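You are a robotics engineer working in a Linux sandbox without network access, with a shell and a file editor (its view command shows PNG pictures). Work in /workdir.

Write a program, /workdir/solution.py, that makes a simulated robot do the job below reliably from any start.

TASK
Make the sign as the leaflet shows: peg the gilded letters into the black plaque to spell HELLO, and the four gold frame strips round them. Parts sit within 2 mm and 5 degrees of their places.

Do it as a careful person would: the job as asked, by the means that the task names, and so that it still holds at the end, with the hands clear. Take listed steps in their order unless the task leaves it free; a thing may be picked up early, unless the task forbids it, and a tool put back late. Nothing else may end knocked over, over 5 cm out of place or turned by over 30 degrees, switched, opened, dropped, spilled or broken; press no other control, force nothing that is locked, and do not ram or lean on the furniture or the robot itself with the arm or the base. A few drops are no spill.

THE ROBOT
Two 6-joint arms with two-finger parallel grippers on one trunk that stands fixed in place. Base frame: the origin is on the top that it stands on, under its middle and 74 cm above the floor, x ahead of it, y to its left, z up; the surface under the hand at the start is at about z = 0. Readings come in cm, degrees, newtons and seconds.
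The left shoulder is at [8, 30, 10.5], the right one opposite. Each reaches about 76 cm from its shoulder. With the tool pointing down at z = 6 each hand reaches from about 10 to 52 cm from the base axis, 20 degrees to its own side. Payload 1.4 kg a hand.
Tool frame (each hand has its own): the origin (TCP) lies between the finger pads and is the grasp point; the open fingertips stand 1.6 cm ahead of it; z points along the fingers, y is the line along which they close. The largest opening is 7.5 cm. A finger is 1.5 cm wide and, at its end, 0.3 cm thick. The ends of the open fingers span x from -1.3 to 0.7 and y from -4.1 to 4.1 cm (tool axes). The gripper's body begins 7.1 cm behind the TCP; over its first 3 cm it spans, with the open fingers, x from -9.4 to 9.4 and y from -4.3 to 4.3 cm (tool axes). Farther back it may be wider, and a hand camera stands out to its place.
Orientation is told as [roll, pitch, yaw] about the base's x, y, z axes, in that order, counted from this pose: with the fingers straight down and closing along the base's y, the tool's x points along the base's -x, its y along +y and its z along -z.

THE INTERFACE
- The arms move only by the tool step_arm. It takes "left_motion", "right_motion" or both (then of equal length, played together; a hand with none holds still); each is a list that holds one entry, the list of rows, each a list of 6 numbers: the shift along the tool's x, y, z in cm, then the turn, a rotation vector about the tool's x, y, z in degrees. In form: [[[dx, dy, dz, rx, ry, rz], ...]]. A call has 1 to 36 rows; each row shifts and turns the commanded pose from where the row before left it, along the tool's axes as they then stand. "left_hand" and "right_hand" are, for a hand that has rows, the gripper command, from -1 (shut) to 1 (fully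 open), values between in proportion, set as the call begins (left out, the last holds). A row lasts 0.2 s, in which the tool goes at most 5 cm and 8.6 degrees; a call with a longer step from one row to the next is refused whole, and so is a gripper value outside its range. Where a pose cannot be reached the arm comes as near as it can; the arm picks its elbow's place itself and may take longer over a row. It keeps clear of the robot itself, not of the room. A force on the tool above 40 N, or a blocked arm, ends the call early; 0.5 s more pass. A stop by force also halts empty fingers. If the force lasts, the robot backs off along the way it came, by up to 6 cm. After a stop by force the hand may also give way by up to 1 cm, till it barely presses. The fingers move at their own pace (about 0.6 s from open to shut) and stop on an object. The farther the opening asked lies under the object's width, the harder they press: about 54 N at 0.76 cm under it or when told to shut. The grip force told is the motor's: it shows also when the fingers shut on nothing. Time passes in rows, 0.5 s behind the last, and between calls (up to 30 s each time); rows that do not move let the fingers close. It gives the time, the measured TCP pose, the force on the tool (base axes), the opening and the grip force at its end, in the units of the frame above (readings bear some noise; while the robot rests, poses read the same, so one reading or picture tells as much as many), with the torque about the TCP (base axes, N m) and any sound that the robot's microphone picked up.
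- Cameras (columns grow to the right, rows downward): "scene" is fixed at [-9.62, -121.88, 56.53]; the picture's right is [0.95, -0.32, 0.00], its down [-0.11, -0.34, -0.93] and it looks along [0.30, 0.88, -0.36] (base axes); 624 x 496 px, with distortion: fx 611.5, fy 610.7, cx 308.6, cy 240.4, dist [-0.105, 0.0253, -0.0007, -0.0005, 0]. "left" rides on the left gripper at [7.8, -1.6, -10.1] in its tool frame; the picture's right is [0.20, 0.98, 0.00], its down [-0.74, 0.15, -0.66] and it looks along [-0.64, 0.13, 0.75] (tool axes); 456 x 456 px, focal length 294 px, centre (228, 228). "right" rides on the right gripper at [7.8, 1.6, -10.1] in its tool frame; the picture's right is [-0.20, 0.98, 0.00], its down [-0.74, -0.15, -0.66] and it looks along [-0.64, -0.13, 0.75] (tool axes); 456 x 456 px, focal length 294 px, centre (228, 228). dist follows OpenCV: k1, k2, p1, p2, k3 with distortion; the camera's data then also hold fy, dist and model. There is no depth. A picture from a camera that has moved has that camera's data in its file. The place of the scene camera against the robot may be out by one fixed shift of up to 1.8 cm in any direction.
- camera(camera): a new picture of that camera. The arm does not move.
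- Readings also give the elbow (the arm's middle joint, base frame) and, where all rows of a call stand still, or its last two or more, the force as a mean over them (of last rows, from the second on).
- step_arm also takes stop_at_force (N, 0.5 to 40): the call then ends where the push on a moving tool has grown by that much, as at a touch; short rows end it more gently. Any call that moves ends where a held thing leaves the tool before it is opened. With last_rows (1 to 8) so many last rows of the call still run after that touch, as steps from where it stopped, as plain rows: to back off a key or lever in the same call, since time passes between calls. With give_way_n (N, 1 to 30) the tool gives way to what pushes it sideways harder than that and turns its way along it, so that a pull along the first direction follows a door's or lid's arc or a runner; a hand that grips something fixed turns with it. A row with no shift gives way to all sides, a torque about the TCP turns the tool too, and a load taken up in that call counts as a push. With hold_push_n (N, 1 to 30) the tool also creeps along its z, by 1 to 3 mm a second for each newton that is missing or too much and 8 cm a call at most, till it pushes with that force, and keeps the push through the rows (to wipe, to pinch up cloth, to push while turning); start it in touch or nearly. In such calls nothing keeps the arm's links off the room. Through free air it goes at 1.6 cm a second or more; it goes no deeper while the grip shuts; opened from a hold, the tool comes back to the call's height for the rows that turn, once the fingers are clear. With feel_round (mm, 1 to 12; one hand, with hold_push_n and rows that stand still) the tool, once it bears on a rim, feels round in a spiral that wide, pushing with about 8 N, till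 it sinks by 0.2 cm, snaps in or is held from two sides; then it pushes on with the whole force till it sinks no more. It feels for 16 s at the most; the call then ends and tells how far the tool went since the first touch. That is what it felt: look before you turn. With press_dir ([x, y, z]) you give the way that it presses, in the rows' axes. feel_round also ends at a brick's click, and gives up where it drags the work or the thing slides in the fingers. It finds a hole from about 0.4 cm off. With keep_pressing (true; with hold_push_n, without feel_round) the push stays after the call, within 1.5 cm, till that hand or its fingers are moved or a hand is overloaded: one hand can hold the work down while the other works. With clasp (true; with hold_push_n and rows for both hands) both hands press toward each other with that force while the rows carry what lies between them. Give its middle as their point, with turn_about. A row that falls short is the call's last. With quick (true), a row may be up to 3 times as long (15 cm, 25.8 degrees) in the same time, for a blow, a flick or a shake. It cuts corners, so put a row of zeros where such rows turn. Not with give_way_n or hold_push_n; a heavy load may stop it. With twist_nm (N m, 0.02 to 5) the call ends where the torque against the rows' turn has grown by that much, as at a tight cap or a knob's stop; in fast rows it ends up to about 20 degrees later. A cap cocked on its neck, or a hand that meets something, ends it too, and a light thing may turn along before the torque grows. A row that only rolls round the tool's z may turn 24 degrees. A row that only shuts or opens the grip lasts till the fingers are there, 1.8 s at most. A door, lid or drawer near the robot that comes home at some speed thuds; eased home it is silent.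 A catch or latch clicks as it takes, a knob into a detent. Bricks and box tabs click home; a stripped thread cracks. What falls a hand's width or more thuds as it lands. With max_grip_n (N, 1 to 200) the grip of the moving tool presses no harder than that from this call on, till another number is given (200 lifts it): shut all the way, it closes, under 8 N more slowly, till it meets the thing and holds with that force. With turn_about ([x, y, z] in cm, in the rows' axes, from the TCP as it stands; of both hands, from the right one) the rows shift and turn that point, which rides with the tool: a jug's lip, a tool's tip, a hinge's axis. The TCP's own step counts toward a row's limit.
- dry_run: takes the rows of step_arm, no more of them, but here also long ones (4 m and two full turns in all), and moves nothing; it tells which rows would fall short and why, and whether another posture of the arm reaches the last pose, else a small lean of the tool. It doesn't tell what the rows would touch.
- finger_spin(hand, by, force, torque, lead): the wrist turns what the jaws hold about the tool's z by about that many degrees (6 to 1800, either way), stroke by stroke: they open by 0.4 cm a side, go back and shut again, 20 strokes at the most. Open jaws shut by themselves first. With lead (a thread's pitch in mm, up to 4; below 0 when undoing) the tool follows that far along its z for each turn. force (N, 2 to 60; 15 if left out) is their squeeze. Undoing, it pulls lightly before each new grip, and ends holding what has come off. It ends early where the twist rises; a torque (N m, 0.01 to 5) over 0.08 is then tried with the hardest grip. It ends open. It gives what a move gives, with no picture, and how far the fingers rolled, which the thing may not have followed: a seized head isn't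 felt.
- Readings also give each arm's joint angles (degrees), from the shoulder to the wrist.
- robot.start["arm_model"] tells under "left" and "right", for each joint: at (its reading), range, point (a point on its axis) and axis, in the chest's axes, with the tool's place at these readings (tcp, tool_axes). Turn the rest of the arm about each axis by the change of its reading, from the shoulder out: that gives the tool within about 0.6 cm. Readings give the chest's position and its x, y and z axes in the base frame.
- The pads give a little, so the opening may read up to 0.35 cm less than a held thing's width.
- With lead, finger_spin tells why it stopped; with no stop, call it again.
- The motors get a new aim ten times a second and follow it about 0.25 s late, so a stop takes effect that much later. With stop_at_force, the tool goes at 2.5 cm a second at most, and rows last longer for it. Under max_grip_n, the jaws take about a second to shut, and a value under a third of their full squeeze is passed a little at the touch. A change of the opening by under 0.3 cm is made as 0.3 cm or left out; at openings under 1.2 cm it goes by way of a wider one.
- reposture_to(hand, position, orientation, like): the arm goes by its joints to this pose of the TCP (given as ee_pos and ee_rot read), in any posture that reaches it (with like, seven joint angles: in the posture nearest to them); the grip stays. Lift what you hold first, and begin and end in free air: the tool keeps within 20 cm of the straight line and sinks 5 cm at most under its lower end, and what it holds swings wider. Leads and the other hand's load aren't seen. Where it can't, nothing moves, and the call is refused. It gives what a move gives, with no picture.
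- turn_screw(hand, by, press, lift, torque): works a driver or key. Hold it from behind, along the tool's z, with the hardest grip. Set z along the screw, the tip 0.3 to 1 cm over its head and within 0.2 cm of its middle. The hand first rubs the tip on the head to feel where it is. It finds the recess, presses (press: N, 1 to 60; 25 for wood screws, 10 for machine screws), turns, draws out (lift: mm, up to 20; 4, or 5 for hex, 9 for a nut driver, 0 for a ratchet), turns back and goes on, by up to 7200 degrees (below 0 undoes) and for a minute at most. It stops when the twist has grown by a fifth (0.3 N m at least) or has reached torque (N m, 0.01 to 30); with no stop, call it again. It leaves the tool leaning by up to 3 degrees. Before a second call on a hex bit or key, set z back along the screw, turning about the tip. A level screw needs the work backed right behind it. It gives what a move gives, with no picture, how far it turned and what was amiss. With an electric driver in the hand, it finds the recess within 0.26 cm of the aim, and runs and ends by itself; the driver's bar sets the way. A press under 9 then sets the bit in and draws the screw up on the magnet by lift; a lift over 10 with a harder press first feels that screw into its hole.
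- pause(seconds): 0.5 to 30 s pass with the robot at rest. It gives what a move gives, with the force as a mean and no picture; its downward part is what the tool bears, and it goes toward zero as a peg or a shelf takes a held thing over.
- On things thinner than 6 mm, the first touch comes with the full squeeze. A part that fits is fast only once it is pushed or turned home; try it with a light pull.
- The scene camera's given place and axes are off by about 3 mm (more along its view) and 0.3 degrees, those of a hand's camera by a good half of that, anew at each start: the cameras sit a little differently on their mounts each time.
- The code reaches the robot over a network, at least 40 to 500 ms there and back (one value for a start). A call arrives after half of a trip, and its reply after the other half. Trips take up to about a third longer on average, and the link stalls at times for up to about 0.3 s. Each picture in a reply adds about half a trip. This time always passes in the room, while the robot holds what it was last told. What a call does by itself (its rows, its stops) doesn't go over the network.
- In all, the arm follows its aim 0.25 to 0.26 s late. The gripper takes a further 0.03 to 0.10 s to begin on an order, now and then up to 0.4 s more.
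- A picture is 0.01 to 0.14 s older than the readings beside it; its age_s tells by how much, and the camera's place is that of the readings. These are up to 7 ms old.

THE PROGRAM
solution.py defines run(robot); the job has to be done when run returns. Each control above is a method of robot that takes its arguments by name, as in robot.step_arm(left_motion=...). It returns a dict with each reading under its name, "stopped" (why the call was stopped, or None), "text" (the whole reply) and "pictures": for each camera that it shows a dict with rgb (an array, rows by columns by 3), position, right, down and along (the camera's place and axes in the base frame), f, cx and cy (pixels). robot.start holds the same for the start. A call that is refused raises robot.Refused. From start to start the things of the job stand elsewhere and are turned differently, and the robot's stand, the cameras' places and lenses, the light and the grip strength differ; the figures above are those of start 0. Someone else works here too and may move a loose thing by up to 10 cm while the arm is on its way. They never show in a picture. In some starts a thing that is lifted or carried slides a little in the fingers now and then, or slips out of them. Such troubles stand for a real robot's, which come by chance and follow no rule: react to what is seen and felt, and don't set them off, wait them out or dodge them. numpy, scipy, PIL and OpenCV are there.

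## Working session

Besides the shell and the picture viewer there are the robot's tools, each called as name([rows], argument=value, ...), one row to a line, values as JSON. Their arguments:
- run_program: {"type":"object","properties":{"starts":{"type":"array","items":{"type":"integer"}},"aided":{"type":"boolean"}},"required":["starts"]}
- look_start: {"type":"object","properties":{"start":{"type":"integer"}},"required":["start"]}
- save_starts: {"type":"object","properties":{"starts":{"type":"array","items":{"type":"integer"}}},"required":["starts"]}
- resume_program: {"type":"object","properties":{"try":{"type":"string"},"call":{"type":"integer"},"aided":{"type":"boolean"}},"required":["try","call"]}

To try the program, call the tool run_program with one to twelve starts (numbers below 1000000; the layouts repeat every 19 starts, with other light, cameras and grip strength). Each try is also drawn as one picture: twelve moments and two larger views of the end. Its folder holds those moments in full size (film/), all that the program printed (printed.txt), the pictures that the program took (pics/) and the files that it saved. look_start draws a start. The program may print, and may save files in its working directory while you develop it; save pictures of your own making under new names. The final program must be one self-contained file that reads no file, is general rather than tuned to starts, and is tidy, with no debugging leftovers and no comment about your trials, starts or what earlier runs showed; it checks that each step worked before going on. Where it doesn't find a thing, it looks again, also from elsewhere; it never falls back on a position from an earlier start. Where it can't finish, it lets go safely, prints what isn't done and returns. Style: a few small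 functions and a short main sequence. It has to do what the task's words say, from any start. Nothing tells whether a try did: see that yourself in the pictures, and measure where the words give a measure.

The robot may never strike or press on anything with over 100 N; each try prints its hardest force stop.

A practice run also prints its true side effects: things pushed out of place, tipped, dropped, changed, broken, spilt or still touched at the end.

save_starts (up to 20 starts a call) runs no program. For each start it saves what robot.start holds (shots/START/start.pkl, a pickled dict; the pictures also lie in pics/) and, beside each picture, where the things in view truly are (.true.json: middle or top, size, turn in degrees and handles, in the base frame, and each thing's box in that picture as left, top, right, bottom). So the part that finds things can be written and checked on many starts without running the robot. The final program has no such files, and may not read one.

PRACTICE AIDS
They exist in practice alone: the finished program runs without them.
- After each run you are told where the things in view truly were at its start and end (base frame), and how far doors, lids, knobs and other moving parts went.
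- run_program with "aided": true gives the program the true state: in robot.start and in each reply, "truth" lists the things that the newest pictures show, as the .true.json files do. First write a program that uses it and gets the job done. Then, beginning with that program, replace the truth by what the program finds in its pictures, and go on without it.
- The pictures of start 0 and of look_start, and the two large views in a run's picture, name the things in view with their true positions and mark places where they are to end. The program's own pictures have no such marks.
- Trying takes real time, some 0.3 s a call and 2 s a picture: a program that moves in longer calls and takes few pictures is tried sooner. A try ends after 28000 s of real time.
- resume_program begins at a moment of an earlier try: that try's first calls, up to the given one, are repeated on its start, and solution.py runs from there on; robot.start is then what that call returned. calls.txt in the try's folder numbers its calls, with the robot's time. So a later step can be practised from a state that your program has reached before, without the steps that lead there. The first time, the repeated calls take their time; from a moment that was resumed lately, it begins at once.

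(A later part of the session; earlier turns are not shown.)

```bash
cd /workdir && cat dev/x_slide.py && cat dev/final.sh && cat src/k_main.py
```

```text
def truth(arm):
    r = arm.robot.camera(camera="scene")
    log('   truth', [(t['name'][:5], t['centre'], t['yaw']) for t in r.get('truth', []) if 'strip' in t['name']])


def make_sign(cell):
    truth(cell.arms[0])
    short = min(loose(cell, "short strip"), key=lambda p: abs(p.pose[1, 3] + 24))
    long = loose(cell, "long strip")[0]
    for part, slide in ((long, 1.2 * X), (short, 2 * X), (short, -2 * X), (short, -1.0 * Y), (short, 1.0 * Y)):
        log('== slide', part.name, slide, untwist(part.pose))
        hold = touches(cell, part)[0]
        slide_out(cell, hold, part, slide)
        truth(hold.arm)
        new = inspect(cell, [part.name], shift(slide / 2) @ pose(rot(np.degrees(np.arctan2(part.pose[1, 0], part.pose[0, 0])) * Z), at(part.pose, part.shape.middle)))
        log('   moved', at(new.pose, part.shape.middle) - at(part.pose, part.shape.middle), rotvec(new.pose @ inv(part.pose)))
        part.pose = new.pose
    raise RuntimeError('enough')
#!/bin/bash
# dev/final.sh [out] : src/* without the '# DEV' lines -> solution.py
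cd /workdir; python - "${1:-solution.py}" <<'P'
import glob,sys,re
parts=[''.join(l for l in open(f) if not l.rstrip().endswith('# DEV')).strip('\n') for f in sorted(glob.glob('src/*.py'))]
open(sys.argv[1],'w').write('\n\n\n'.join(parts)+'\n')
P
python -m py_compile "${1:-solution.py}" && python dev/lint.py "${1:-solution.py}"
# --------------------------------------------------------------------------------------------- job

PATIENCE = 6
# Besides setbacks: what the arithmetic may raise on pictures that show nothing of what is expected.
TROUBLES = (Setback, ValueError, IndexError, cv2.error)


def loose(cell, name):
    return [part for part in cell.parts if part.name == name and part.seat is None]


def open_seats(cell):
    taken = [part.seat[:3, 3] for part in cell.parts if part.seat is not None]
    return [(name, seat) for name, seat in SEATS if all(norm(seat[:3, 3] - place) > 1 for place in taken)]


def holder(cell):
    return next((arm for arm in cell.arms if arm.load), None)


def make_room(cell, parts, seat):
    """Slides one of these parts, which no hand can grip, into the open, if that can be done."""
    cell.in_work = None
    for part in parts:
        holds = touches(cell, part)
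        if holds and (slide := plan_slide(cell, part, seat)) is not None:
            cell.in_work = part
            return slide_out(cell, holds[0], part, slide)


def fetch(cell, name, seat):
    """Picks up the loose part of that name that is best to use, leaving its twin a way to the other seat."""
    for _ in range(2):
        if cell.missing():
            survey(cell)
    parts, options = loose(cell, name), []
    later = [other for kind, other in open_seats(cell)[1:] if kind == name]
    for part in parts:
        way = plan_pick(cell, part, seat)
        rest = [plan_pick(cell, twin, other).cost for twin in parts if twin is not part for other in later]
        in_the_way = PLAQUE.distance(apply(inv(cell.plaque), apply(part.pose, part.shape.skin)) * (1, 1, 0)).min() <= 0
        options += [(way.cost + min(sum(rest), 100) - 200 * in_the_way, way.hold, part)] if way.hold else []
    if not options:
        make_room(cell, parts, seat)
        raise Setback(f"no {name} is in sight and free to be gripped")
    _, hold, cell.in_work = min(options, key=lambda option: option[0])
    log('chosen', name, hold.arm.name, round(_, 1), untwist(hold.tool), hold.width, 'part', untwist(cell.in_work.pose))  # DEV
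    pick(cell, hold, cell.in_work)


def install(cell, name, seat):
    """Takes a part of that name to the seat, from hand to hand if need be, pegs it in and checks it."""
    for _ in range(6):
        if holder(cell) is None:
            fetch(cell, name, seat)
        arm, part = holder(cell), cell.in_work
        way = plan(cell, part, seat, [Hold(arm, inv(part.in_hand), part.width + 0.1, 0)])
        if way.seat is not None:
            checkpoint(cell, 'peg')  # DEV
            peg_in(cell, arm, way.seat)
            return check_seated(cell, part, way.seat, [anchored(cell, arm.look(), part)], [arm, cell.other(arm)])
        if way.meeting is not None:
            log('handover', way.taking.arm.name, untwist(way.taking.tool), way.taking.width, untwist(way.meeting), hands_gap(way.hold, way.taking))  # DEV
            checkpoint(cell, 'hand')  # DEV
            hand_over(cell, way.hold, way.taking, way.meeting)
        else:
            checkpoint(cell, 'relay')  # DEV
            put_down(cell, arm, way.taking)
            regroup(cell)
    raise Setback(f"there is no way to the seat with the {name}")


def check_sign(cell):
    """Looks over the finished sign, and more closely at any part that may have come out again."""
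    views = []
    for x in (-10, 10, 0):
        views.append(anchored(cell, look_at(cell, apply(cell.plaque, grid([x - 5, x + 5], [-4, 4], [0])), views)))
    for part in cell.parts:
        if part.seat is not None and not is_home(cell, part, part.seat, views):
            cell.in_work = part
            check_seated(cell, part, part.seat, views[-1:], None)


def regroup(cell):
    """Gets the hands clear and, unless one still holds the part in work, looks for it."""
    for arm in sorted(cell.arms, key=lambda arm: -arm.tool()[2, 3]):
        arm.play([arm.command])
        if arm.load and arm.width < arm.load.width - 0.6:
            arm.load = None
        if arm.load:
            rise(cell, arm)
        else:
            park(cell, arm)
    if holder(cell) is None:
        middle = cell.in_work and cell.in_work.pose[:2, 3]
        cell.forget(lambda part: middle is None or norm(part.pose[:2, 3] - middle) < 12)
        if middle is not None:
            survey(cell, middle, 14)


def make_sign(cell):
    """Does whatever is left to do."""
    if cell.board is None:
        calibrate(cell)
        checkpoint(cell, 'calibrated')  # DEV
    while open_seats(cell):
        checkpoint(cell, open_seats(cell)[0][0])  # DEV
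        install(cell, *open_seats(cell)[0])
    checkpoint(cell, 'done')  # DEV
    check_sign(cell)


def stand_clear(cell):
    for arm in cell.arms:
        with contextlib.suppress(*TROUBLES):
            if arm.load:
                put_down(cell, arm)
        with contextlib.suppress(*TROUBLES):
            park(cell, arm)


def run(robot):
    cell, finished = Cell(robot), False
    while not finished and cell.patience_used() < PATIENCE and cell.setbacks.total() < 3 * PATIENCE:
        try:
            if cell.setbacks:
                regroup(cell)
            make_sign(cell)
            finished = True
        except TROUBLES as setback:
            log('SETBACK', setback, '' if isinstance(setback, Setback) else traceback.format_exc()); print(_T[1], end=' ')  # DEV
            print("Setback:", setback)
            cell.setbacks[len(SEATS) - len(open_seats(cell))] += 1
    stand_clear(cell)
    left = [f"pegging in the {name}" for name, _ in open_seats(cell)] + ["the last check of the sign"]
    print("The sign is made." if finished else "Not done: " + ", ".join(left))
```

```bash
cd /workdir && cat src/j_handle.py
```

```text
# ---------------------------------------------------------------------------------------- handling


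def go_to(cell, arm, tool):
    """Brings the tool over the parts and down to a pose near them."""
    park(cell, cell.other(arm))
    travel(cell, arm, overhead(arm, tool))
    arm.sweep([arm.joints_for(tool)])


def let_go(arm, width):
    arm.load = None
    arm.open_to(width)
    withdraw(arm, -STANDOFF * arm.tool()[:3, 2])


def sight_part(cell, arm, part, T):
    """The pose of a part that is expected near T, by a picture from where the hand is."""
    view, giver = cell.view_of(arm.look(), part), cell.other(arm)
    view = giver.masked(view, part) if giver.load else view
    slack = (0.2, 0.2, 0.2, 0.3, 0.3, 0.3) if giver.load else (0.15, 0.15, 0.02, 0.2, 0.2, 1.5)
    if part.shape.colour != "gold":
        slack = (0.15, 0.15, 0.1, 1, 1, 1.5)
    fit = fit_pose(part.shape, T, [view], slack=slack)
    log('sight', untwist(shift(-T[:3, 3]) @ fit.pose @ pose(T[:3, :3].T)), fit.clarity.round(2), round(fit.showing, 2)); snap('sight', view, part.shape, fit.pose)  # DEV
    if not sure(fit) and not giver.load:
        raise Setback(f"the {part.name} is not where it was")
    return fit.pose if sure(fit) else T


def close_in(arm, goal, width):
    """Brings the open fingers round a part, narrowing them if they meet something; returns where they get to."""
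    if arm.reach(goal):
        log('  held up', untwist(inv(goal) @ arm.tool()), arm.force)  # DEV
        arm.glide(arm.tool() @ shift(-0.5 * Z))
        arm.open_to(width + RELEASE_ROOM)
        if arm.reach(goal):
            log('  held up again', untwist(inv(goal) @ arm.tool()), arm.force)  # DEV
            short = -(inv(goal) @ arm.tool())[2, 3]
            if short > 0.5:
                raise Setback("the fingers met something")
            goal = goal @ shift(-(short + 0.2) * Z)
            arm.glide(goal)
    return goal


def grasp(cell, hold, part):
    """Closes in on the part by sight and grips it."""
    arm, T = hold.arm, part.pose
    try:
        for back in (STANDOFF, 2.3):
            arm.glide(arm.attainable(T @ hold.tool @ shift(-back * Z)))
            T = sight_part(cell, arm, part, T)
        goal = close_in(arm, T @ hold.tool, hold.width)
        arm.open_to(0)
        log('gripped', hold.width, arm.width, arm.squeeze, untwist(inv(goal) @ arm.tool()), arm.force)  # DEV
        if abs(arm.width + 0.1 - hold.width) > 0.4:
            raise Setback(f"the fingers missed the {part.name}")
    except Setback:
        let_go(arm, hold.width + GRIP_ROOM)
        raise
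    arm.load, part.in_hand, part.width = part, inv(goal) @ T, arm.width
    part.pose = arm.tool() @ part.in_hand


def check_hold(cell, arm, views=None):
    """Measures how the part sits in the fingers, where it may have slid."""
    part, frame = arm.load, arm.tool() @ shift(Z)
    if arm.width < part.width - 0.6:
        arm.load = None
        raise Setback(f"the {part.name} slipped out of the fingers")
    views = views or [cell.view_of(arm.look(), part)]
    edge_on = part.shape.colour == "gold" and len(views) == 1
    slack = (0.1, 0.05, 0.02, 0.1, 0.3, 1) if edge_on else (0.3, 0.05, 0.15, 0.3, 2, 1)
    starts = part.pose @ shift(np.outer([0, -0.9, 0.9] if len(views) > 1 else [0], X))
    fits = [fit_pose(part.shape, T, views, (4, 3) + FINE, frame, slack, 0.2) for T in starts]
    if not sure(fits[0], 0.1 * (not edge_on)):
        moves = RANDOM.normal(0, 1, (2000, 6)) * (0.2 if edge_on else 0.7, 0, 0.3, 0, 70 / part.shape.length, 0)
        poses = frame @ twist(moves) @ inv(frame) @ part.pose
        scores = rough_scores(part.shape, poses, views, [view.votes(part.shape.colour) for view in views])
        fits += [fit_pose(part.shape, T, views, WIDE, frame, slack, 0.2) for T in poses[np.argsort(-scores)[:6]]]
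    fit = max(fits, key=lambda fit: fit.clarity + 0.2 * fit.showing + 0.015 * (fit is fits[0]))
    log('  in hand', untwist(inv(frame) @ fit.pose @ inv(part.pose) @ frame), fit.clarity.round(2), round(fit.showing, 2)); [snap(f'hand{k}', v, part.shape, fit.pose) for k, v in enumerate(views)]  # DEV
    if not sure(fit):
        put_down(cell, arm)
        raise Setback(f"it is not clear how the {part.name} sits in the fingers")
    part.pose, part.in_hand = fit.pose, inv(arm.tool()) @ fit.pose


def pick(cell, hold, part):
    arm = hold.arm
    arm.open_to(hold.width + GRIP_ROOM)
    go_to(cell, arm, arm.attainable(part.pose @ hold.tool @ shift(-STANDOFF * Z)))
    grasp(cell, hold, part)
    part.seat = None
    rise(cell, arm)
    check_hold(cell, arm)


def slide_out(cell, touch, part, slide):
    """Drags a part over the ground under the shut fingertips."""
    arm = touch.arm
    arm.open_to(0)
    go_to(cell, arm, over(part.pose @ touch.tool, LIFT))
    tool = sight_part(cell, arm, part, part.pose) @ touch.tool
    arm.reach(over(tool, 0.1))
    arm.play([arm.command] * 8, hold_push_n=5)
    log('  touch', untwist(inv(tool) @ arm.tool()), arm.force)  # DEV
    arm.glide(shift(slide + 0.3 * unit(slide)) @ arm.tool(), 0.15, hold_push_n=5)
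    log('  slid', arm.tool()[:3, 3] - tool[:3, 3], arm.force); snap('slid', arm.look(), part.shape, shift(slide) @ part.pose)  # DEV
    withdraw(arm, LIFT * Z)


def hand_over(cell, giving, taking, T):
    giver, taker, part = giving.arm, taking.arm, giving.arm.load
    park(cell, taker)
    travel(cell, giver, giver.joints_for(T @ giving.tool))
    check_hold(cell, giver)
    if hands_gap(giving._replace(tool=inv(part.in_hand)), taking) < 0.25:
        return
    taker.open_to(taking.width + GRIP_ROOM)
    travel(cell, taker, taker.joints_for(part.pose @ taking.tool @ shift(-STANDOFF * Z)))
    grasp(cell, taking, part)
    let_go(giver, giving.width + GRIP_ROOM)
    park(cell, giver)
    check_hold(cell, taker)


def put_down(cell, arm, taking=None):
    """Lays what the hand holds on a free spot of the table, as flat as can be and within reach of the taking hold."""
    part = arm.load
    skin = apply(part.in_hand, part.shape.skin[::2])
    load = np.vstack([skin, hand_points(arm.side, OPEN, 3)])
    leans = grid(span(-40, 40, 5), span(-55, 55, 5), [0])
    turns = rot(leans) @ FINGERS_DOWN
    depths = -(turns[:, 2] @ load.T).min(1)
    best = np.argmin(depths + turns[:, 2] @ at(part.in_hand, part.shape.middle) + norm(leans, axis=1) / 150)
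    places = grid(span(14, 50, 2), arm.side * span(-8, 52, 4), [depths[best] + 1.5])
    tools = pose(rot(np.c_[0:360:20] * Z) @ turns[best], places[:, None]).reshape(-1, 4, 4)
    margins = joint_margin(solve_joints(arm.side, tools))
    if taking:
        margins = np.minimum(margins, joint_margin(solve_joints(taking.arm.side, tools @ part.in_hand @ taking.tool)))
    tools, margins = tools[margins > 6], margins[margins > 6]
    costs = norm(at(tools @ part.in_hand, part.shape.middle) - 19 * X, axis=1) + 30 / (margins - 5)
    for tool in tools[np.argsort(costs)]:
        points = apply(tool, load)
        if (boxes_distance(apply(tool, skin) - 1.5 * Z, cell.board, BOARD).min() > 2
                and cell.ground_distance(points - 1.4 * Z).min() > 0 and cell.tall_distance(points).min() > 3
                and all(other.distance(points - Z).min() > 2 for other in cell.parts if other is not part)
                and cell.air_gap(arm, arm.joints_for(tool[None]), alone=True, headroom=-3)[0] > 2):
            go_to(cell, arm, tool)
            arm.glide(over(tool, -1.8), 0.3, stop_at_force=8)
            log('  laid', untwist(part.pose), arm.force)  # DEV
            return let_go(arm, part.width + GRIP_ROOM)
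    raise Setback("there is no free spot on the table")


# ----------------------------------------------------------------------------------------- pegging

HOVER = PEG_LENGTH + 0.3


def fit_plaque(cell, view, part, guess, reach):
    """Fits the plaque to a view, by its edges, its holes and the other parts in it."""
    shape = sign_shape([other for other in cell.parts if other is not part])
    view, guess = view.without(part.hulls() if part else [], 4), level(guess)
    frame = shift(view.on_level(view.centre - (0, 100), PLAQUE_TOP))
    shifts, heights = grid(*[span(-reach, reach, 0.07)] * 2, [0]), span(-0.55 * reach, 0.55 * reach, 0.2)
    starts = [best_shift(shape, over(guess, height), view, shifts) for height in heights]
    fits = [fit_pose(shape, T, [view], FINE, frame, (0.2, 0.2, 0.06, 0.2, 0.2, 0.5)) for T in starts]
    fit = fits[np.argmax([fit.clarity for fit in fits] - 0.15 * np.abs(heights))]  # DEV
    log('  sign', untwist(inv(frame) @ fit.pose @ inv(cell.plaque) @ frame), fit.clarity.round(2), round(fit.evidence), reach, [float(f.clarity.round(2)) for f in fits], '' if fit is fits[len(fits) // 2] else f'OTHER {untwist(inv(frame) @ fits[len(fits) // 2].pose @ inv(cell.plaque) @ frame)[:3]}'); snap('sign', view, shape, fit.pose, frame[:3, 3] if part is None else at(part.pose, 0 * Z))  # DEV
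    return fits[np.argmax([fit.clarity for fit in fits] - 0.15 * np.abs(heights))]


def anchor(cell, view, part, guess, reach=0.7):
    """The plaque's pose as this view has it."""
    fit = fit_plaque(cell, view, part, guess, reach)
    if fit.clarity < 0.3:
        raise Setback("the plaque is not where it was")
    return fit.pose


def anchored(cell, view, part=None):
    """The view, with its camera placed so that the plaque shows where it is known to be."""
    view.camera = cell.plaque @ inv(anchor(cell, view, part, cell.plaque)) @ view.camera
    return view


def peg_misses(part, seat):
    """How far each peg of a part is from where that pose has it, along the pose's axes."""
    return apply(inv(seat) @ part.pose, part.shape.pegs) - part.shape.pegs


def post_helper(cell, arm, seat):
    """Has the other arm watch a strip's seat from the side; returns the plaque's pose as that arm has it."""
    part = arm.load
    rows = apply(cell.plaque @ over(seat, 1), sections(part.shape))
    with contextlib.suppress(Setback):
        view = look_at(cell, min(rows, key=lambda row: row[0, 1] * arm.side), [], [cell.other(arm)])
        return anchor(cell, view, part, cell.plaque, 0.3)


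def sight_work(cell, arm, plaque, helper):
    """Measures the held part over the plaque, from the side too if the other arm helps; returns the plaque's pose."""
    part, other, views = arm.load, cell.other(arm), [arm.look()]
    plaque = anchor(cell, views[0], part, plaque)
    if helper is not None:
        other.read(max(arm.reply, other.reply, key=lambda reply: reply["t"]))
        side = other.look()
        stayed, moved = (fit_plaque(cell, side.without(arm.hulls()), part, helper, reach) for reach in (0, 0.35))
        side.camera = plaque @ inv((moved if moved.clarity > stayed.clarity + 0.04 else stayed).pose) @ side.camera
        views.append(arm.masked(side, part))
    check_hold(cell, arm, [cell.view_of(view, part) for view in views])
    return plaque


def line_up(cell, arm, seat, plaque, helper):
    """Steers the part by sight to just over its holes; returns the plaque's pose as the arm has it."""
    part, aim = arm.load, plaque
    outward = 0.35 * (part.name == "short strip") * (plaque @ seat)[:3, 1]
    for tolerance in (0.08, 0.1, 0.12, 0.15):
        arm.ease_down(aim @ over(seat, HOVER) @ inv(part.in_hand), outward)
        plaque = sight_work(cell, arm, aim, helper)
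        aim, misses = between(aim, plaque, 2)[0], peg_misses(part, plaque @ over(seat, HOVER))
        log('line up', misses.ravel(), arm.force)  # DEV
        if norm(misses * (1, 1, 0.3), axis=1).max() < tolerance:
            break
    return plaque


def jog(arm, home):
    """Loosens the grip on a strip, nudges it inward and outward so that its pegs drop in, and grips it again."""
    part, local = arm.load, inv(home) @ arm.tool()
    tool = home @ shift((0, -at(local, Z)[1], 0.55 - apply(local, finger_points(arm.width))[:, 2].min())) @ local
    guess = between(part.pose, home, 2)[0]
    arm.open_to(part.width + 0.1 + RELEASE_ROOM)
    for swing in (-0.65, 0.55, 0):
        arm.glide(shift(swing * home[:3, 1]) @ tool, 0.12)
    arm.open_to(0)
    part.pose, part.in_hand = guess, inv(arm.tool()) @ guess


def sink(cell, arm, seat, plaque, helper):
    """Lowers the pegs into their holes, helping them where they just miss; returns whether they are in."""
    part = arm.load
    arm.glide(over(arm.tool(), -0.2 - peg_misses(part, plaque @ seat)[:, 2].mean()), 0.3, stop_at_force=10)
    for attempt in range(3):
        if helper is not None:
            plaque = sight_work(cell, arm, plaque, helper)
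        heights = peg_misses(part, plaque @ seat)[:, 2]
        log('  at', peg_misses(part, plaque @ seat).ravel(), arm.force)  # DEV
        jogged = attempt > 0 and helper is not None
        sunk = heights.max() < (0.5 if jogged else 0.35)
        if sunk or attempt == 2 or jogged and heights.min() > 0.58:
            return sunk
        if helper is not None:
            jog(arm, plaque @ seat)
        else:
            arm.play([arm.command], hold_push_n=8, feel_round=4, press_dir=(-arm.tool()[2, :3]).tolist())


def pegged(cell, part):
    """Whether a peg of the part seems to be in a hole."""
    tips = apply(inv(cell.plaque) @ part.pose, part.shape.pegs)
    return (norm(tips[:, None] - HOLES + 0.5 * Z, axis=2) < 0.7).any()


def unpeg(cell, arm):
    """Lifts the held part off the plaque. If its pegs jam and take the plaque along, it is put back and let go."""
    part, start = arm.load, arm.tool()
    before = fit_plaque(cell, arm.look(), part, cell.plaque, 0.7)
    arm.glide(over(start, 2), 0.5)
    if fit_plaque(cell, arm.look(), part, cell.plaque, 0.7).clarity < 0.7 * before.clarity:
        arm.glide(start, 0.3, stop_at_force=15)
        let_go(arm, part.width + GRIP_ROOM)
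        raise Setback(f"the plaque comes up with the {part.name}")


def peg_in(cell, arm, seat):
    """Pegs the held part into its seat, pushes it home and lets go. The other arm watches a strip from the side."""
    part = arm.load
    go_to(cell, arm, cell.plaque @ over(seat, 2 * HOVER) @ inv(part.in_hand))
    helper = post_helper(cell, arm, seat) if part.shape.colour == "gold" else None
    plaque = cell.plaque
    for _ in range(3):
        plaque = line_up(cell, arm, seat, sight_work(cell, arm, plaque, helper), helper)
        if sink(cell, arm, seat, plaque, helper):
            park(cell, cell.other(arm))
            arm.glide(over(arm.tool(), -0.8), 0.2, stop_at_force=15)
            log('  pushed', peg_misses(part, plaque @ seat).ravel(), arm.force)  # DEV
            arm.play([arm.joints])
            part.pose = cell.plaque @ seat
            return let_go(arm, part.width + 0.1 + RELEASE_ROOM)
        unpeg(cell, arm)
    park(cell, cell.other(arm))
    raise Setback(f"the pegs of the {part.name} do not find their holes")


def is_home(cell, part, seat, views):
    """Whether the views show the part flat on the plaque, pegs in their holes: neither raised nor upside down."""
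    def fit_from(T, slack=(0.01, 0.01, 0.1, 0.05, 1, 0.05)):
        return fit_pose(part.shape, seat @ T, views, (3,) + FINE, seat, slack, 0.1)

    seat, views = cell.plaque @ seat, [cell.view_of(view, part) for view in views]
    home = fit_from(pose())
    fits = home, fit_from(shift(0.4 * Z)), fit_from(shift(PEG_LENGTH * Z), (0.2, 0.2, 0.1, 2, 2, 2))
    raised = [fit for fit in fits if apply(inv(seat) @ fit.pose, part.shape.pegs)[:, 2].max() > 0.28 - PEG_LENGTH]
    flipped = [fit_from(pose(rot(180 * axis), THICK * Z)) for axis in (X, Y)]
    log('seated', part.name, *[f'{(apply(inv(seat) @ fit.pose, part.shape.pegs) - part.shape.pegs)[:, 2]} {fit.clarity:.2f} {fit.showing:.2f};' for fit in fits], 'flip', round((home.evidence - max(fit.evidence for fit in flipped)) / len(views), 1))  # DEV
    [snap(f'seated{k}', v, part.shape, home.pose) for k, v in enumerate(views)]  # DEV
    return (sure(home, 0.1) and all(fit.clarity < home.clarity for fit in raised)
            and all(fit.evidence < home.evidence for fit in flipped))


def check_seated(cell, part, seat, views, arms):
    """Adds views from the side to those of a part that has been pegged in, and gives it its seat if it is home."""
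    part.seat = None
    for _ in range(2):
        for row in apply(cell.plaque @ seat, sections(part.shape)):
            views = views + [anchored(cell, look_at(cell, row, views, arms), part)]
        if is_home(cell, part, seat, views):
            part.seat = seat
            return
    raise Setback(f"the {part.name} is not home")
```

```bash
cd /workdir && cat src/i_plan.py src/e_robot.py
```

```text
# ---------------------------------------------------------------------------------------- planning

# A way for an arm to hold a part: the tool's pose in the part's frame, the width pinched, and a cost.
Hold = collections.namedtuple("Hold", "arm tool width cost")
# What to do with a hold: peg the part into a seat, or pass it to the taking hold, at a meeting or else by the table.
Way = collections.namedtuple("Way", "cost hold seat taking meeting", defaults=[None] * 4)
PAD = grid([-0.4, 0, 0.4], [0], np.arange(-0.4, 1.5, 0.2))
GRIP_ROOM, RELEASE_ROOM, STANDOFF = 1.4, 0.6, 4.5
HANDOVER_COST, RELAY_COST = 12, 18
MEETINGS = pose(orientations(15), grid([22, 32], [-9, 0, 9], [15, 22, 30])[:, None]).reshape(-1, 4, 4)


@functools.cache
def all_holds(arm, shape):
    """Every hold in which both pads bear well on the part and nothing else touches it."""
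    holds = []
    for (k, (x, y, axis, width)), way, turn, depth in itertools.product(
            enumerate(shape.pinches), (1, -1), range(0, 360, 15), (0.15, 0.42, 1.0)):
        along = rot(turn * axis) @ (X if axis[2] else -Z)
        tool = pose(np.transpose([np.cross(way * axis, along), way * axis, along]),
                    (x, y, THICK / 2) + (depth - 1.5) * along)
        bearing = min((shape.distance(apply(tool, PAD + side * (width / 2 - 0.1) * Y)) < 0).sum() for side in (1, -1))
        skin = apply(inv(tool), shape.skin)
        if bearing >= 11 and body_distance(skin, arm.side).min() > 1 and finger_distance(skin, width + 0.3).min() > 0.1:
            holds.append(Hold(arm, tool, width, 30 / min(bearing, 20) + (k >= shape.firm) + 0.1 * k))
    return holds


def reach_cost(cell, hold, T, part, room, overrun):
    """The cost of having the hand at a part with this pose, among the things on the table; it may be infinite.

    On the way in and out the joints may overrun their limits by so much, which is made good by leaning.
    """
    arm, tool = hold.arm, T @ hold.tool
    lean = angle(tool[:3, 2], -Z)
    if lean > 60:
        return np.inf
    tools = np.array([tool, tool @ shift(-STANDOFF * Z), over(tool, LIFT)])
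    q = solve_joints(arm.side, inv(twist(arm.errors[:6])) @ tools) - arm.errors[6:12]
    margin = (joint_margin(q) + (0, overrun + 3, overrun)).min()
    spare = cell.finger_room(arm, tool, hold.width + room, part) if margin > 0 else -np.inf
    gap = cell.air_gap(arm, within_limits(q, 2), True, -3, hold.width + room).min() if spare > -0.15 else -np.inf
    if gap < -0.5:
        return np.inf
    tight = 0.15 / max(spare, 0.1) + 60 * max(0.1 - spare, 0) + 8 * max(1.2 - gap, 0)
    return (lean / 25) ** 2 + 15 / (margin + 0.5) + tight + cell.whim()


def pegging(cell, hold, part, seat):
    """The way to peg the part in with this hold, the better way round if it fits both; its cost may be infinite."""
    tool, gold = hold.tool, part.shape.colour == "gold"
    askew = norm((tool[:3, 3] + tool[:3, 2] - part.shape.pegs.mean(0))[:2])
    if angle(tool[:3, 2], -Z) > 40 or abs(tool[2, 1]) > 0.3 or askew > 2.8:
        return Way(np.inf)
    stretch = max(norm((cell.plaque @ seat)[:2, 3] - (6, 30 * hold.arm.side)) - 43, 0)
    cost = hold.cost + askew + 20 * max(askew - 2.1, 0) + stretch / 2 + gold * (5 * max(2 - tool[2, 3], 0) + stretch)
    return cheapest(Way(cost + reach_cost(cell, hold, cell.plaque @ T, part, RELEASE_ROOM, 0), hold, T)
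                    for T in seat @ np.array(part.shape.twins))


def relay(cell, hold, wanted):
    """The way by the table, to be picked up in a wanted hold; a last resort unless the part comes to lie upright."""
    if wanted and angle(hold.tool[:3, 2], -Z) < 40:
        return Way(hold.cost + RELAY_COST + wanted[0].cost + cell.whim(), hold, None, wanted[0])
    return Way(hold.cost + 80, hold)


def cheapest(ways):
    return min(ways, key=lambda way: way.cost, default=Way(np.inf))


def priced(holds, price):
    """The holds that have a finite price, with it added to their cost, the cheapest first."""
    holds = [hold._replace(cost=hold.cost + price(hold)) for hold in holds]
    return sorted((hold for hold in holds if np.isfinite(hold.cost)), key=lambda hold: hold.cost)


def hands_gap(first, second):
    """The clearance between two hands on one part, with their fingers shut or open."""
    if angle(first.tool[:3, 2], second.tool[:3, 2]) < 55:
        return 0
    gaps = []
    for a, b in ((first, second), (second, first)):
        points = np.vstack([hand_points(b.arm.side, b.width + room) for room in (0, GRIP_ROOM)])
        points = apply(inv(a.tool) @ b.tool, points)
        gaps += [body_distance(points, a.arm.side).min() / 4]
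        gaps += [finger_distance(points, a.width + room).min() for room in (0, GRIP_ROOM)]
    return min(gaps)


@functools.cache
def meeting_tools(arm):
    """The tool poses in which the arm can offer a part, and its joint margins there."""
    margins = joint_margin(solve_joints(arm.side, MEETINGS) - arm.errors[6:12])
    return MEETINGS[margins > 8], margins[margins > 8]


def meeting(cell, part, giving, taking):
    """The cost and the part's pose for passing it from one hold to another; the cost may be infinite."""
    tools, margins = meeting_tools(giving.arm)
    poses = tools @ inv(giving.tool)
    for hold, back in ((taking, 0), (taking, STANDOFF), (giving, STANDOFF)):
        q = solve_joints(hold.arm.side, poses @ hold.tool @ shift(-back * Z)) - hold.arm.errors[6:12]
        margins = np.minimum(margins, joint_margin(q))
        poses, margins = poses[margins > 8], margins[margins > 8]
    costs = 30 / margins + poses[:, 2, 3] / 10 + cell.whim(len(poses)) / 4
    for k in np.argsort(costs)[:12]:
        pair = copy.copy(cell)
        pair.arms = [copy.copy(arm) for arm in cell.arms]
        for arm, hold in zip(pair.arms, (giving, taking)[::giving.arm.side]):
            arm.load, arm.width = None, hold.width + GRIP_ROOM
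            arm.joints = arm.joints_for(poses[k] @ hold.tool @ shift(-STANDOFF * Z))
        skin = apply(poses[k], part.shape.skin)
        if (min(cell.tall_distance(skin).min(), skin[:, 2].min() - HEADROOM) > 2
                and all(pair.air_gap(arm, arm.joints[None])[0] > 2 for arm in pair.arms)):
            return costs[k], poses[k]
    return np.inf, None


def handovers(cell, part, holds, wanted):
    """Ways to pass the part from one of the holds to a wanted one."""
    pairs = sorted(((a, b) for a in holds for b in wanted if a.arm is not b.arm), key=lambda p: p[0].cost + p[1].cost)
    roomy = ((a, b, gap) for a, b in pairs[:4000] if (gap := hands_gap(a, b)) > 0.4)
    for giving, taking, gap in itertools.islice(roomy, 40):
        cost, T = meeting(cell, part, giving, taking)
        if T is not None:
            yield Way(giving.cost + taking.cost + cost + 1 / gap + HANDOVER_COST - 4, giving, None, taking, T)


def plan(cell, part, seat, holds):
    """The best way on from one of these holds, which come with the cheapest first."""
    def onward(hold):
        partners = (goal for goal in wanted if goal.arm is not hold.arm and hands_gap(hold, goal) > 0.5)
        return next((goal.cost + HANDOVER_COST for goal in partners), np.inf)

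    best = cheapest(pegging(cell, hold, part, seat) for hold in holds)
    if holds and best.cost > holds[0].cost + 5 + HANDOVER_COST:
        every = [hold for arm in cell.arms for hold in all_holds(arm, part.shape)]
        wanted = priced(every, lambda hold: pegging(cell, hold, part, seat).cost - hold.cost)
        best = cheapest([best, *handovers(cell, part, holds, wanted), *(relay(cell, hold, wanted) for hold in holds)])
        if best.cost > holds[0].cost + 10 + 2 * HANDOVER_COST:
            best = cheapest([best, *handovers(cell, part, holds, priced(every, onward))])
    return best


def plan_pick(cell, part, seat):
    every = [hold for arm in cell.arms for hold in all_holds(arm, part.shape)]
    return plan(cell, part, seat, priced(every, lambda hold: reach_cost(cell, hold, part.pose, part, GRIP_ROOM, 10)))


def plan_slide(cell, part, seat):
    """The shift over the ground after which a hemmed-in part is best to pick up, or None."""
    start, options = part.pose, [(np.inf, None)]
    for way in rot(np.c_[0:360:30] * Z) @ X:
        slides = np.c_[0.3:3.1:0.3] * way
        points = apply(shift(slides + 0.3 * Z) @ start, part.shape.skin)
        gaps = [cell.ground_distance(points)] + [other.distance(points) for other in cell.parts if other is not part]
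        free = slides[np.minimum.accumulate(np.min(gaps, (0, 2))) > -0.1]
        if len(free) > 2:
            part.pose = shift(free[-1]) @ start
            options.append((plan_pick(cell, part, seat).cost, free[-1]))
    part.pose = start
    log('slides', [(round(c, 1), s) for c, s in options])  # DEV
    return min(options, key=lambda option: option[0])[1]


def touches(cell, part):
    """Holds with the shut fingertips on top of a part, near its middle, the cheapest first."""
    spot = min(((x, y, THICK / 2) for x, y, axis, _ in part.shape.pinches if axis[2]), key=norm)
    tools = pose(TURNS[TURNS[:, 2, 2] < -0.85], at(part.pose, spot) + THICK / 2 * Z) @ shift(-FINGERTIP[2] * Z)
    holds = [Hold(arm, inv(part.pose) @ tool, 0, 0) for arm in cell.arms for tool in tools]
    return priced(holds, lambda hold: reach_cost(cell, hold, part.pose, part, 0, 0))


# ------------------------------------------------------------------------------------------- robot

FRICTION = np.array([0.06, 0.15, 0.14, 0.45, 0.6, 0.57])
# How far an arm may differ from its drawing: base pose, joint zeros, sag per N m and camera mount.
DOUBT = np.repeat([0.7, 0.5, 2, 0.5, 0.15, 0.3, 0.2], [3, 3, 6, 4, 2, 1, 3])


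def between(start, goal, count):
    """Poses along the straight way from one pose to another, without the first."""
    parts = np.arange(1, count + 1)[:, None] / count
    return pose(start[:3, :3] @ rot(parts * rotvec(inv(start) @ goal)), start[:3, 3] + parts * (goal - start)[:3, 3])


class Arm:
    """One arm: what its motors read, where that truly puts the hand, and its moves."""

    def __init__(self, robot, name, side):
        self.robot, self.name, self.side = robot, name, side
        self.errors, self.load = np.zeros(len(DOUBT)), None
        self.read(robot.start)
        self.command = self.joints
        picture = robot.start["pictures"][name]
        axes = np.transpose([picture[key] for key in ("right", "down", "along")])
        self.mount = inv(self.tool()) @ pose(rot(rotvec(axes)), picture["position"])
        self.white = white_point(picture["rgb"])

    def read(self, reply):
        turn = Rotation.from_euler("xyz", reply[self.name + "_ee_rot"], degrees=True).as_matrix()
        self.joints = solve_joints(self.side, pose(turn @ FINGERS_DOWN, reply[self.name + "_ee_pos"]))
        self.reply, self.width, self.force = reply, reply[self.name + "_grip_width"], reply[self.name + "_force"]
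        self.squeeze = reply[self.name + "_grasp_force"]  # DEV
        if self.load:
            self.load.pose = self.tool() @ self.load.in_hand

    def slack(self, q):
        return self.errors[6:12] + joint_loads(q) * np.r_[0, self.errors[12:16], 0]

    def tool(self, q=None):
        """The tool's true pose at these joint readings, or at the present ones."""
        q = self.joints if q is None else q
        return twist(self.errors[:6]) @ link_frames(self.side, q + self.slack(q))[-1]

    def camera(self):
        """The camera's true pose in the tool's frame."""
        return self.mount @ twist(self.errors[16:])

    def joints_for(self, T):
        """The joint readings at which the tool truly has this pose."""
        q = solve_joints(self.side, inv(twist(self.errors[:6])) @ T)
        return q - self.slack(q - self.slack(q))

    def attainable(self, T):
        """The pose, with the fingers leaning outward as far as the wrist's limit demands."""
        across = unit(np.cross(T[:3, 3] - (6, 30 * self.side, 0), Z))
        leaned = pose(rot(np.c_[0:30] * across) @ T[:3, :3], T[:3, 3])
        return leaned[np.argmax(joint_margin(self.joints_for(leaned)) > 0.5)]

    def look(self):
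        picture, tool = self.robot.camera(camera=self.name)["pictures"][self.name], self.tool()
        return View(picture, tool @ self.camera(), tool, self.width, self.white)

    def play(self, path, **options):
        """Commands a row for each joint position; returns why the move was cut short, if it was.

        Rows are relative, so the command is kept track of, and corrected by where free moves end.
        """
        tools, expected = link_frames(self.side, np.vstack([self.command, path]))[-1], self.joints
        rows = untwist(inv(tools[:-1]) @ tools[1:])
        for k in range(0, len(rows), 36):
            try:
                reply = self.robot.step_arm(**{self.name + "_motion": [rows[k:k + 36].tolist()]}, **options)
            except self.robot.Refused as refusal:
                raise Setback(str(refusal)) from refusal
            self.read(reply)
            if reply["stopped"] or "hold_push_n" in options:
                self.command = self.joints
                return reply["stopped"]
        for q in path:
            expected = np.clip(expected, q - FRICTION, q + FRICTION)
        error = 0 * expected if options else self.joints - expected
        self.command = path[-1] + error - 0.5 * np.clip(error, -FRICTION, FRICTION)

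    def sweep(self, corners):
        """Moves through joint positions, at a pace that suits the load."""
        corners = np.vstack([self.command] + corners)
        fine = np.vstack([np.linspace(a, b, 100, endpoint=False) for a, b in zip(corners, corners[1:])] + [corners[-1]])
        tools = link_frames(self.side, fine)[-1]
        steps = untwist(inv(tools[:-1]) @ tools[1:])
        rows = np.max([norm(steps[:, :3], axis=1) / 4, norm(steps[:, 3:], axis=1) / 7.5,
                       np.abs(np.diff(fine, axis=0)).max(1) / 9], 0) * (1.3 if self.load else 1)
        clock = np.r_[0, np.cumsum(rows)]
        count = int(clock[-1]) + 2
        ticks = np.r_[np.arange(count - 1) + 0.5, count - 1, count - 1] * clock[-1] / (count - 1)
        return self.play(np.transpose([np.interp(ticks, clock, column) for column in fine.T]))

    def glide(self, goal, step=1.0, **options):
        """Moves the tool in a straight line, leading each joint by its friction."""
        gap = untwist(inv(self.tool()) @ goal)
        count = int(max(norm(gap[:3]), norm(gap[3:]) / 4) / step) + 1
        path = self.joints_for(between(self.tool(), goal, count))
        leads = [self.command - self.joints]
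        for change in np.diff(np.vstack([self.joints, path]), axis=0):
            way = np.sign(change)
            lead = way * np.clip(way * leads[-1], 0.8 * FRICTION, FRICTION + 0.6)
            leads.append(np.where(np.abs(change) > 0.06 / count, lead, leads[-1]))
        return self.play((path + leads[1:])[np.r_[:count, -1]], **options)

    def ease_down(self, goal, aside):
        """Comes down on a pose, each joint arriving from the same side every time so that its play is taken up."""
        offsets = [aside + 0.9 * Z] * 3 + [aside + 0.5 * Z, aside / 2 + 0.2 * Z, 0 * Z, 0 * Z]
        path = self.joints_for(shift(offsets) @ goal)
        way = np.where(path[-1] - path[0] > -0.1, 1, -1)
        return self.play(path + way * FRICTION * np.c_[[0, -3, 0, 1, 1, 1, 1]])

    def reach(self, goal):
        """Moves the tool to the goal, nudging it until it is there; returns whether something holds it up."""
        stopped = self.glide(goal, 0.7, stop_at_force=18)
        for _ in range(6):
            if stopped or self.force @ goal[:3, 2] < -16:
                return True
            if norm(apply(self.tool() - goal, [0 * X, 3 * X, 3 * Y]), axis=1).max() < 0.15:
                break
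            stopped = self.glide(goal)
        return False

    def open_to(self, width):
        self.play([self.command], **{self.name + "_hand": float(np.clip(2 * width / OPEN - 1, -1, 1))})

    def points(self, width=None):
        """Points on the hand and on what it holds, in the tool's frame."""
        points = hand_points(self.side, round(width or self.width, 1), 3)
        return np.vstack([points, apply(self.load.in_hand, self.load.shape.skin[::3])]) if self.load else points

    def hulls(self):
        """The corners of the convex pieces of the hand."""
        boxes = [grid(*np.transpose(box)) for box in hand_boxes(self.side)]
        return [apply(self.tool(), hull) for hull in [*boxes, *finger_hulls(self.width)]]

    def masked(self, view, part):
        """Another camera's view, without the places at which this hand hides the part."""
        points = apply(part.pose, np.vstack([part.shape.skin, part.shape.patches]))
        lines = points[:, None] + unit(view.camera[:3, 3] - points)[:, None] * np.c_[0:14:0.35]
        local = apply(inv(self.tool()), lines)
        hidden = (np.minimum(finger_distance(local, self.width), body_distance(local, self.side)) < 0.1).any(1)
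        return view.without(points[hidden, None] + grid(*[[-0.25, 0.25]] * 3), 2)

    def distance(self, points):
        """How far points are from this arm and what it holds."""
        frame = inv(self.tool())
        local = apply(frame, points.reshape(-1, 3)).astype(np.float32)
        centres, radii = arm_balls(self.side, self.joints + self.errors[6:12])
        gaps = [norm(local - ball, axis=1) - radius for ball, radius in zip(np.float32(apply(frame, centres)), radii)]
        gaps += [body_distance(local, self.side), finger_distance(local, self.width)]
        if self.load:
            gaps.append(self.load.shape.distance(apply(inv(self.load.in_hand), local)))
        return np.min(gaps, 0).reshape(points.shape[:-1])
```

```bash
cd /workdir && ls runs/030_start98 runs/030_start98/snap && cat dev/sn.py && sed -n 1,186p src/b_shapes.py
```

```text
runs/030_start98:
calls.txt
film
film.png
log.txt
pics
printed.txt
rec.pkl
snap
solution.py

runs/030_start98/snap:
0381_sight.jpg
0390_slid.jpg
0419_inspect0.jpg
0419_inspect1.jpg
0419_inspect2.jpg
0419_inspect3.jpg
0419_inspect4.jpg
0419_inspect5.jpg
0419_inspect6.jpg
0419_inspect7.jpg
0419_inspect8.jpg
0419_inspect9.jpg
0424_sight.jpg
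0428_slid.jpg
import sys,glob,cv2
sys.path.insert(0,'/workdir/dev')
from mont import mont
d=glob.glob(f'/workdir/runs/{sys.argv[1]}*')[0] if '_' not in sys.argv[1] else glob.glob(f"/workdir/runs/{sys.argv[1].replace('_','_start')}")[0]
fs=[f for a in sys.argv[2:] for f in sorted(glob.glob(f"{d}/snap/{int(a.rstrip('abcdefghijklmnopqrstuvwxyz')):04d}_{a.lstrip('0123456789')}*"))]
mont([cv2.imread(f)[...,::-1] for f in fs],'/workdir/v/a.png',4 if len(fs)>6 else 3 if len(fs)!=4 else 2)
# ------------------------------------------------------------------------------------------- parts
# A part's frame lies in its underside, x along the word and z up; the plaque's lies in its top.

THICK, PEG_LENGTH, PEG_RADIUS, HOLE_RADIUS = 1.4, 0.8, 0.28, 0.33
LETTER_PEGS = [(-1.25, 1.95), (1.25, -1.95)]
HALF_TURN = pose(rot(180 * Z))


def rectangle(x0, y0, x1, y1):
    return [(x0, y0), (x1, y0), (x1, y1), (x0, y1)]


def arc(centre, radius, start, stop, count):
    turns = np.radians(np.linspace(start, stop, count))
    return [(centre[0] + radius * np.cos(t), centre[1] + radius * np.sin(t)) for t in turns]


def circle(centre, radius):
    return arc(centre, radius, 0, 330, 12)


def prism_edges(loop, low, high, step):
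    """Samples along the edges of an extruded outline: point, tangent, left and right face normal."""
    loop = np.c_[loop, np.zeros(len(loop))]
    sides = np.roll(loop, -1, 0) - loop
    normals = np.cross(unit(sides), Z)
    rows = []
    for corner, side, normal, before in zip(loop, sides, normals, np.roll(normals, 1, 0)):
        rise = (high - low) * Z
        for start, along, left, right in ((corner + high * Z, side, Z, normal), (corner + low * Z, side, normal, -Z),
                                          (corner + low * Z, rise, before, normal)):
            count = max(1, round(norm(along) / step))
            rows += [(start + along * (k + 0.5) / count, unit(along), left, right) for k in range(count)]
    return np.array(rows)


class Prism:
    """A convex outline extruded along z."""

    def __init__(self, outline, low, high):
        flat = np.c_[outline, np.zeros(len(outline))]
        normals = np.cross(unit(np.roll(flat, -1, 0) - flat), Z)
        self.corners = np.vstack([flat + low * Z, flat + high * Z])
        self.normals = np.vstack([normals, Z, -Z])
        self.offsets = np.r_[(normals * flat).sum(1), high, -low]

    def moved(self, T):
        other = copy.copy(self)
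        other.corners, other.normals = apply(T, self.corners), self.normals @ T[:3, :3].T
        other.offsets = self.offsets + other.normals @ T[:3, 3]
        return other

    def distance(self, points):
        return (points @ self.normals.T - self.offsets).max(-1)

    def hides(self, points, eye):
        """Whether the prism stands between each point and the eye."""
        gap = self.offsets - 0.01 - points @ self.normals.T
        rate = (eye - points) @ self.normals.T
        reach = gap / np.where(np.abs(rate) < 1e-9, 1e-9, rate)
        return np.where(rate < 0, reach, 0).max(1) < np.where(rate < 0, 1, reach).min(1)


class Shape:
    """A flat part: its outlines, the same cut into convex pieces, its pegs and where to pinch it.

    A pinch is (x, y, closing axis, width); the first `firm` of them are good for pegging the part in.
    """

    def __init__(self, colour, loops, pieces, pegs, pinches=(), firm=0, symmetric=False, heights=(0, THICK)):
        self.colour, self.pinches, self.firm = colour, pinches, firm
        self.twins = [pose(), HALF_TURN] if symmetric else [pose()]
        self.pegs = np.array([(x, y, -PEG_LENGTH) for x, y in pegs])
        self.body = [Prism(piece, *heights) for piece in pieces]
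        self.dowels = [Prism(circle(peg, PEG_RADIUS), -PEG_LENGTH, 0) for peg in pegs]
        self.corners = np.vstack([prism.corners for prism in self.body + self.dowels])
        self.length = np.ptp(self.corners, axis=0).max()
        self.middle = np.mean(heights) * Z
        self.edges = np.vstack([prism_edges(loop, *heights, 0.25 if self.length < 20 else 0.4) for loop in loops]
                               + [prism_edges(circle(peg, PEG_RADIUS), -PEG_LENGTH, 0, 0.25) for peg in pegs])
        self.patches, self.areas = self.surface(loops, *heights)
        self.skin = np.vstack([self.edges[::2, 0], self.corners[::2]])

    def distance(self, points):
        return np.min([prism.distance(points) for prism in self.body + self.dowels], 0)

    def surface(self, loops, low, high):
        """Small patches that make up the body's faces: their middles, and their normals times their areas."""
        cells = grid(*[span(a + 0.28, b - 0.28, 0.65) for a, b in zip(self.corners.min(0), self.corners.max(0))][:2])
        cells = np.c_[cells, np.full(len(cells), (low + high) / 2)]
        cells = cells[self.distance(cells) < 0] * (1, 1, 0)
        area = sum(cv2.contourArea(np.float32(loop), True) for loop in loops) / len(cells)
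        rows = [(cell + z * Z, area * way * Z) for cell in cells for z, way in ((low, -1), (high, 1))]
        for loop in loops:
            for a, b in zip(np.c_[loop, np.zeros(len(loop))], np.roll(np.c_[loop, np.zeros(len(loop))], -1, 0)):
                count = int(norm(b - a) / 0.7) + 1
                rows += [(a + (b - a) * (k + 0.5) / count + (low + part * (high - low)) * Z,
                          np.cross(b - a, Z) * (high - low) / 2 / count) for k in range(count) for part in (0.25, 0.75)]
        return np.moveaxis(np.float32(rows), 1, 0)


def letter_h():
    half = [(-1.8, -2.5), (-0.7, -2.5), (-0.7, -0.55), (0.7, -0.55), (0.7, -2.5), (1.8, -2.5)]
    pieces = [rectangle(-1.8, -2.5, -0.7, 2.5), rectangle(0.7, -2.5, 1.8, 2.5), rectangle(-1, -0.55, 1, 0.55)]
    pinches = [(0, 0, X, 3.6), (-1.25, 0, Y, 5), (1.25, 0, Y, 5), (0, 1.7, X, 3.6), (0, -1.7, X, 3.6),
               (1.25, 1.7, Z, THICK), (-1.25, -1.7, Z, THICK), (1.25, 0, Z, THICK), (-1.25, 0, Z, THICK)]
    return Shape("magenta", [half + [(-x, -y) for x, y in half]], pieces, LETTER_PEGS, pinches, 3, True)


def letter_e():
    half = [(-1.8, -2.5), (1.8, -2.5), (1.8, -1.4), (-0.7, -1.4), (-0.7, -0.55), (1.2, -0.55)]
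    pieces = [rectangle(-1.8, -2.5, -0.7, 2.5), rectangle(-1.8, -2.5, 1.8, -1.4), rectangle(-1.8, 1.4, 1.8, 2.5),
              rectangle(-1.8, -0.55, 1.2, 0.55)]
    pinches = [(0, 0, Y, 5), (-1.1, 0, Y, 5), (1.1, 0, Y, 5), (0, 1.95, X, 3.6), (0, -1.95, X, 3.6),
               (1.1, 1.95, Z, THICK), (-1.25, -1.8, Z, THICK), (-1.25, 0, Z, THICK)]
    return Shape("magenta", [half + [(x, -y) for x, y in half[::-1]]], pieces, LETTER_PEGS, pinches, 3)


def letter_l():
    loop = [(-1.8, -2.5), (1.8, -2.5), (1.8, -1.4), (-0.7, -1.4), (-0.7, 2.5), (-1.8, 2.5)]
    pieces = [rectangle(-1.8, -2.5, -0.7, 2.5), rectangle(-1.8, -2.5, 1.8, -1.4)]
    pinches = [(-1.25, 0.5, X, 1.1), (-1.25, 0, Y, 5), (-1.25, 1.7, X, 1.1), (1.1, -1.95, Y, 1.1),
               (0, -1.95, X, 3.6), (-1.25, -1.8, Z, THICK), (-1.25, 0, Z, THICK)]
    return Shape("magenta", [loop], pieces, LETTER_PEGS, pinches, 2)


def letter_o():
    half = arc((1, 1.7), 0.8, 0, 90, 5) + arc((-1, 1.7), 0.8, 90, 180, 5)
    cap = half + [(-1.8, 1.4), (1.8, 1.4)]
    pieces = [cap, [(-x, -y) for x, y in cap], rectangle(-1.8, -1.7, -0.7, 1.7), rectangle(0.7, -1.7, 1.8, 1.7)]
    loops = [half + [(-x, -y) for x, y in half], rectangle(-0.7, -1.4, 0.7, 1.4)[::-1]]
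    pinches = [(0, 0, Y, 5), (0, 0, X, 3.6), (0, 1.2, X, 3.6), (0, -1.2, X, 3.6),
               (0.4, 1.95, Z, THICK), (-0.4, -1.95, Z, THICK), (1.25, 0, Z, THICK), (-1.25, 0, Z, THICK)]
    return Shape("magenta", loops, pieces, LETTER_PEGS, pinches, 2, True)


def strip(half, peg, firm, other):
    """A mitred strip with its long side toward +y; it is pinched at the `firm` and `other` places.

    Its edges are rounded, so it looks a shade slimmer than it is.
    """
    loop = [(1.21 - half, -0.58), (half - 1.21, -0.58), (half - 0.05, 0.58), (0.05 - half, 0.58)]
    pinches = [(x, 0, Y, 1.2) for x in firm + other]
    pinches += [(x, 0, Z, THICK) for x in firm + other if abs(abs(x) - peg) > 1.3]
    return Shape("gold", [loop], [loop], [(-peg, 0), (peg, 0)], pinches, len(firm), heights=(0.02, THICK - 0.02))


SHAPES = {"H": letter_h(), "E": letter_e(), "L": letter_l(), "O": letter_o(),
          "long strip": strip(14.95, 12, [0], [-3.5, 3.5, -7, 7]),
          "short strip": strip(5.55, 2.2, [0], [-2, 2, -3.7, 3.7])}
SEATS = [(name, shift((4.8 * (k - 2), 0, 0))) for k, name in enumerate("HELLO")]
SEATS += [(name, pose(rot(turn * Z)) @ shift(out * Y))
          for name, out, turns in (("long strip", 5, (0, 180)), ("short strip", 14.4, (90, 270))) for turn in turns]
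KIT = collections.Counter(name for name, _ in SEATS)
HOLES = np.vstack([apply(seat, SHAPES[name].pegs) * (1, 1, 0) for name, seat in SEATS])
PLAQUE = Shape("black", [rectangle(-15, -5.6, 15, 5.6)], [rectangle(-15, -5.6, 15, 5.6)], [], heights=(-1.3, 0))
PLAQUE_TOP = 2.4


class Part:
    """A letter or strip: its pose, its pose in the tool's frame while held, and its seat once pegged in."""

    def __init__(self, name, T):
        self.name, self.shape, self.pose = name, SHAPES[name], T
        self.in_hand = self.width = self.seat = None

    def hulls(self):
        return [apply(self.pose, prism.corners) for prism in self.shape.body + self.shape.dowels]

    def distance(self, points):
        return self.shape.distance(apply(inv(self.pose), points))


def sign_shape(parts):
    """The plaque with the rims of its holes and the parts that are pegged into it, as one shape."""
    sign = copy.copy(PLAQUE)
    rims = np.vstack([prism_edges(circle(hole, HOLE_RADIUS)[::-1], -1, 0, 9)[::3] for hole in HOLES])
    edges = [PLAQUE.edges, rims]
    for part in parts:
        if part.seat is not None:
            edges.append(part.shape.edges @ part.seat[:3, :3].T + np.outer([1, 0, 0, 0], part.seat[:3, 3]))
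            sign.body = sign.body + [prism.moved(part.seat) for prism in part.shape.body]
    sign.edges = np.vstack(edges)
    return sign
```

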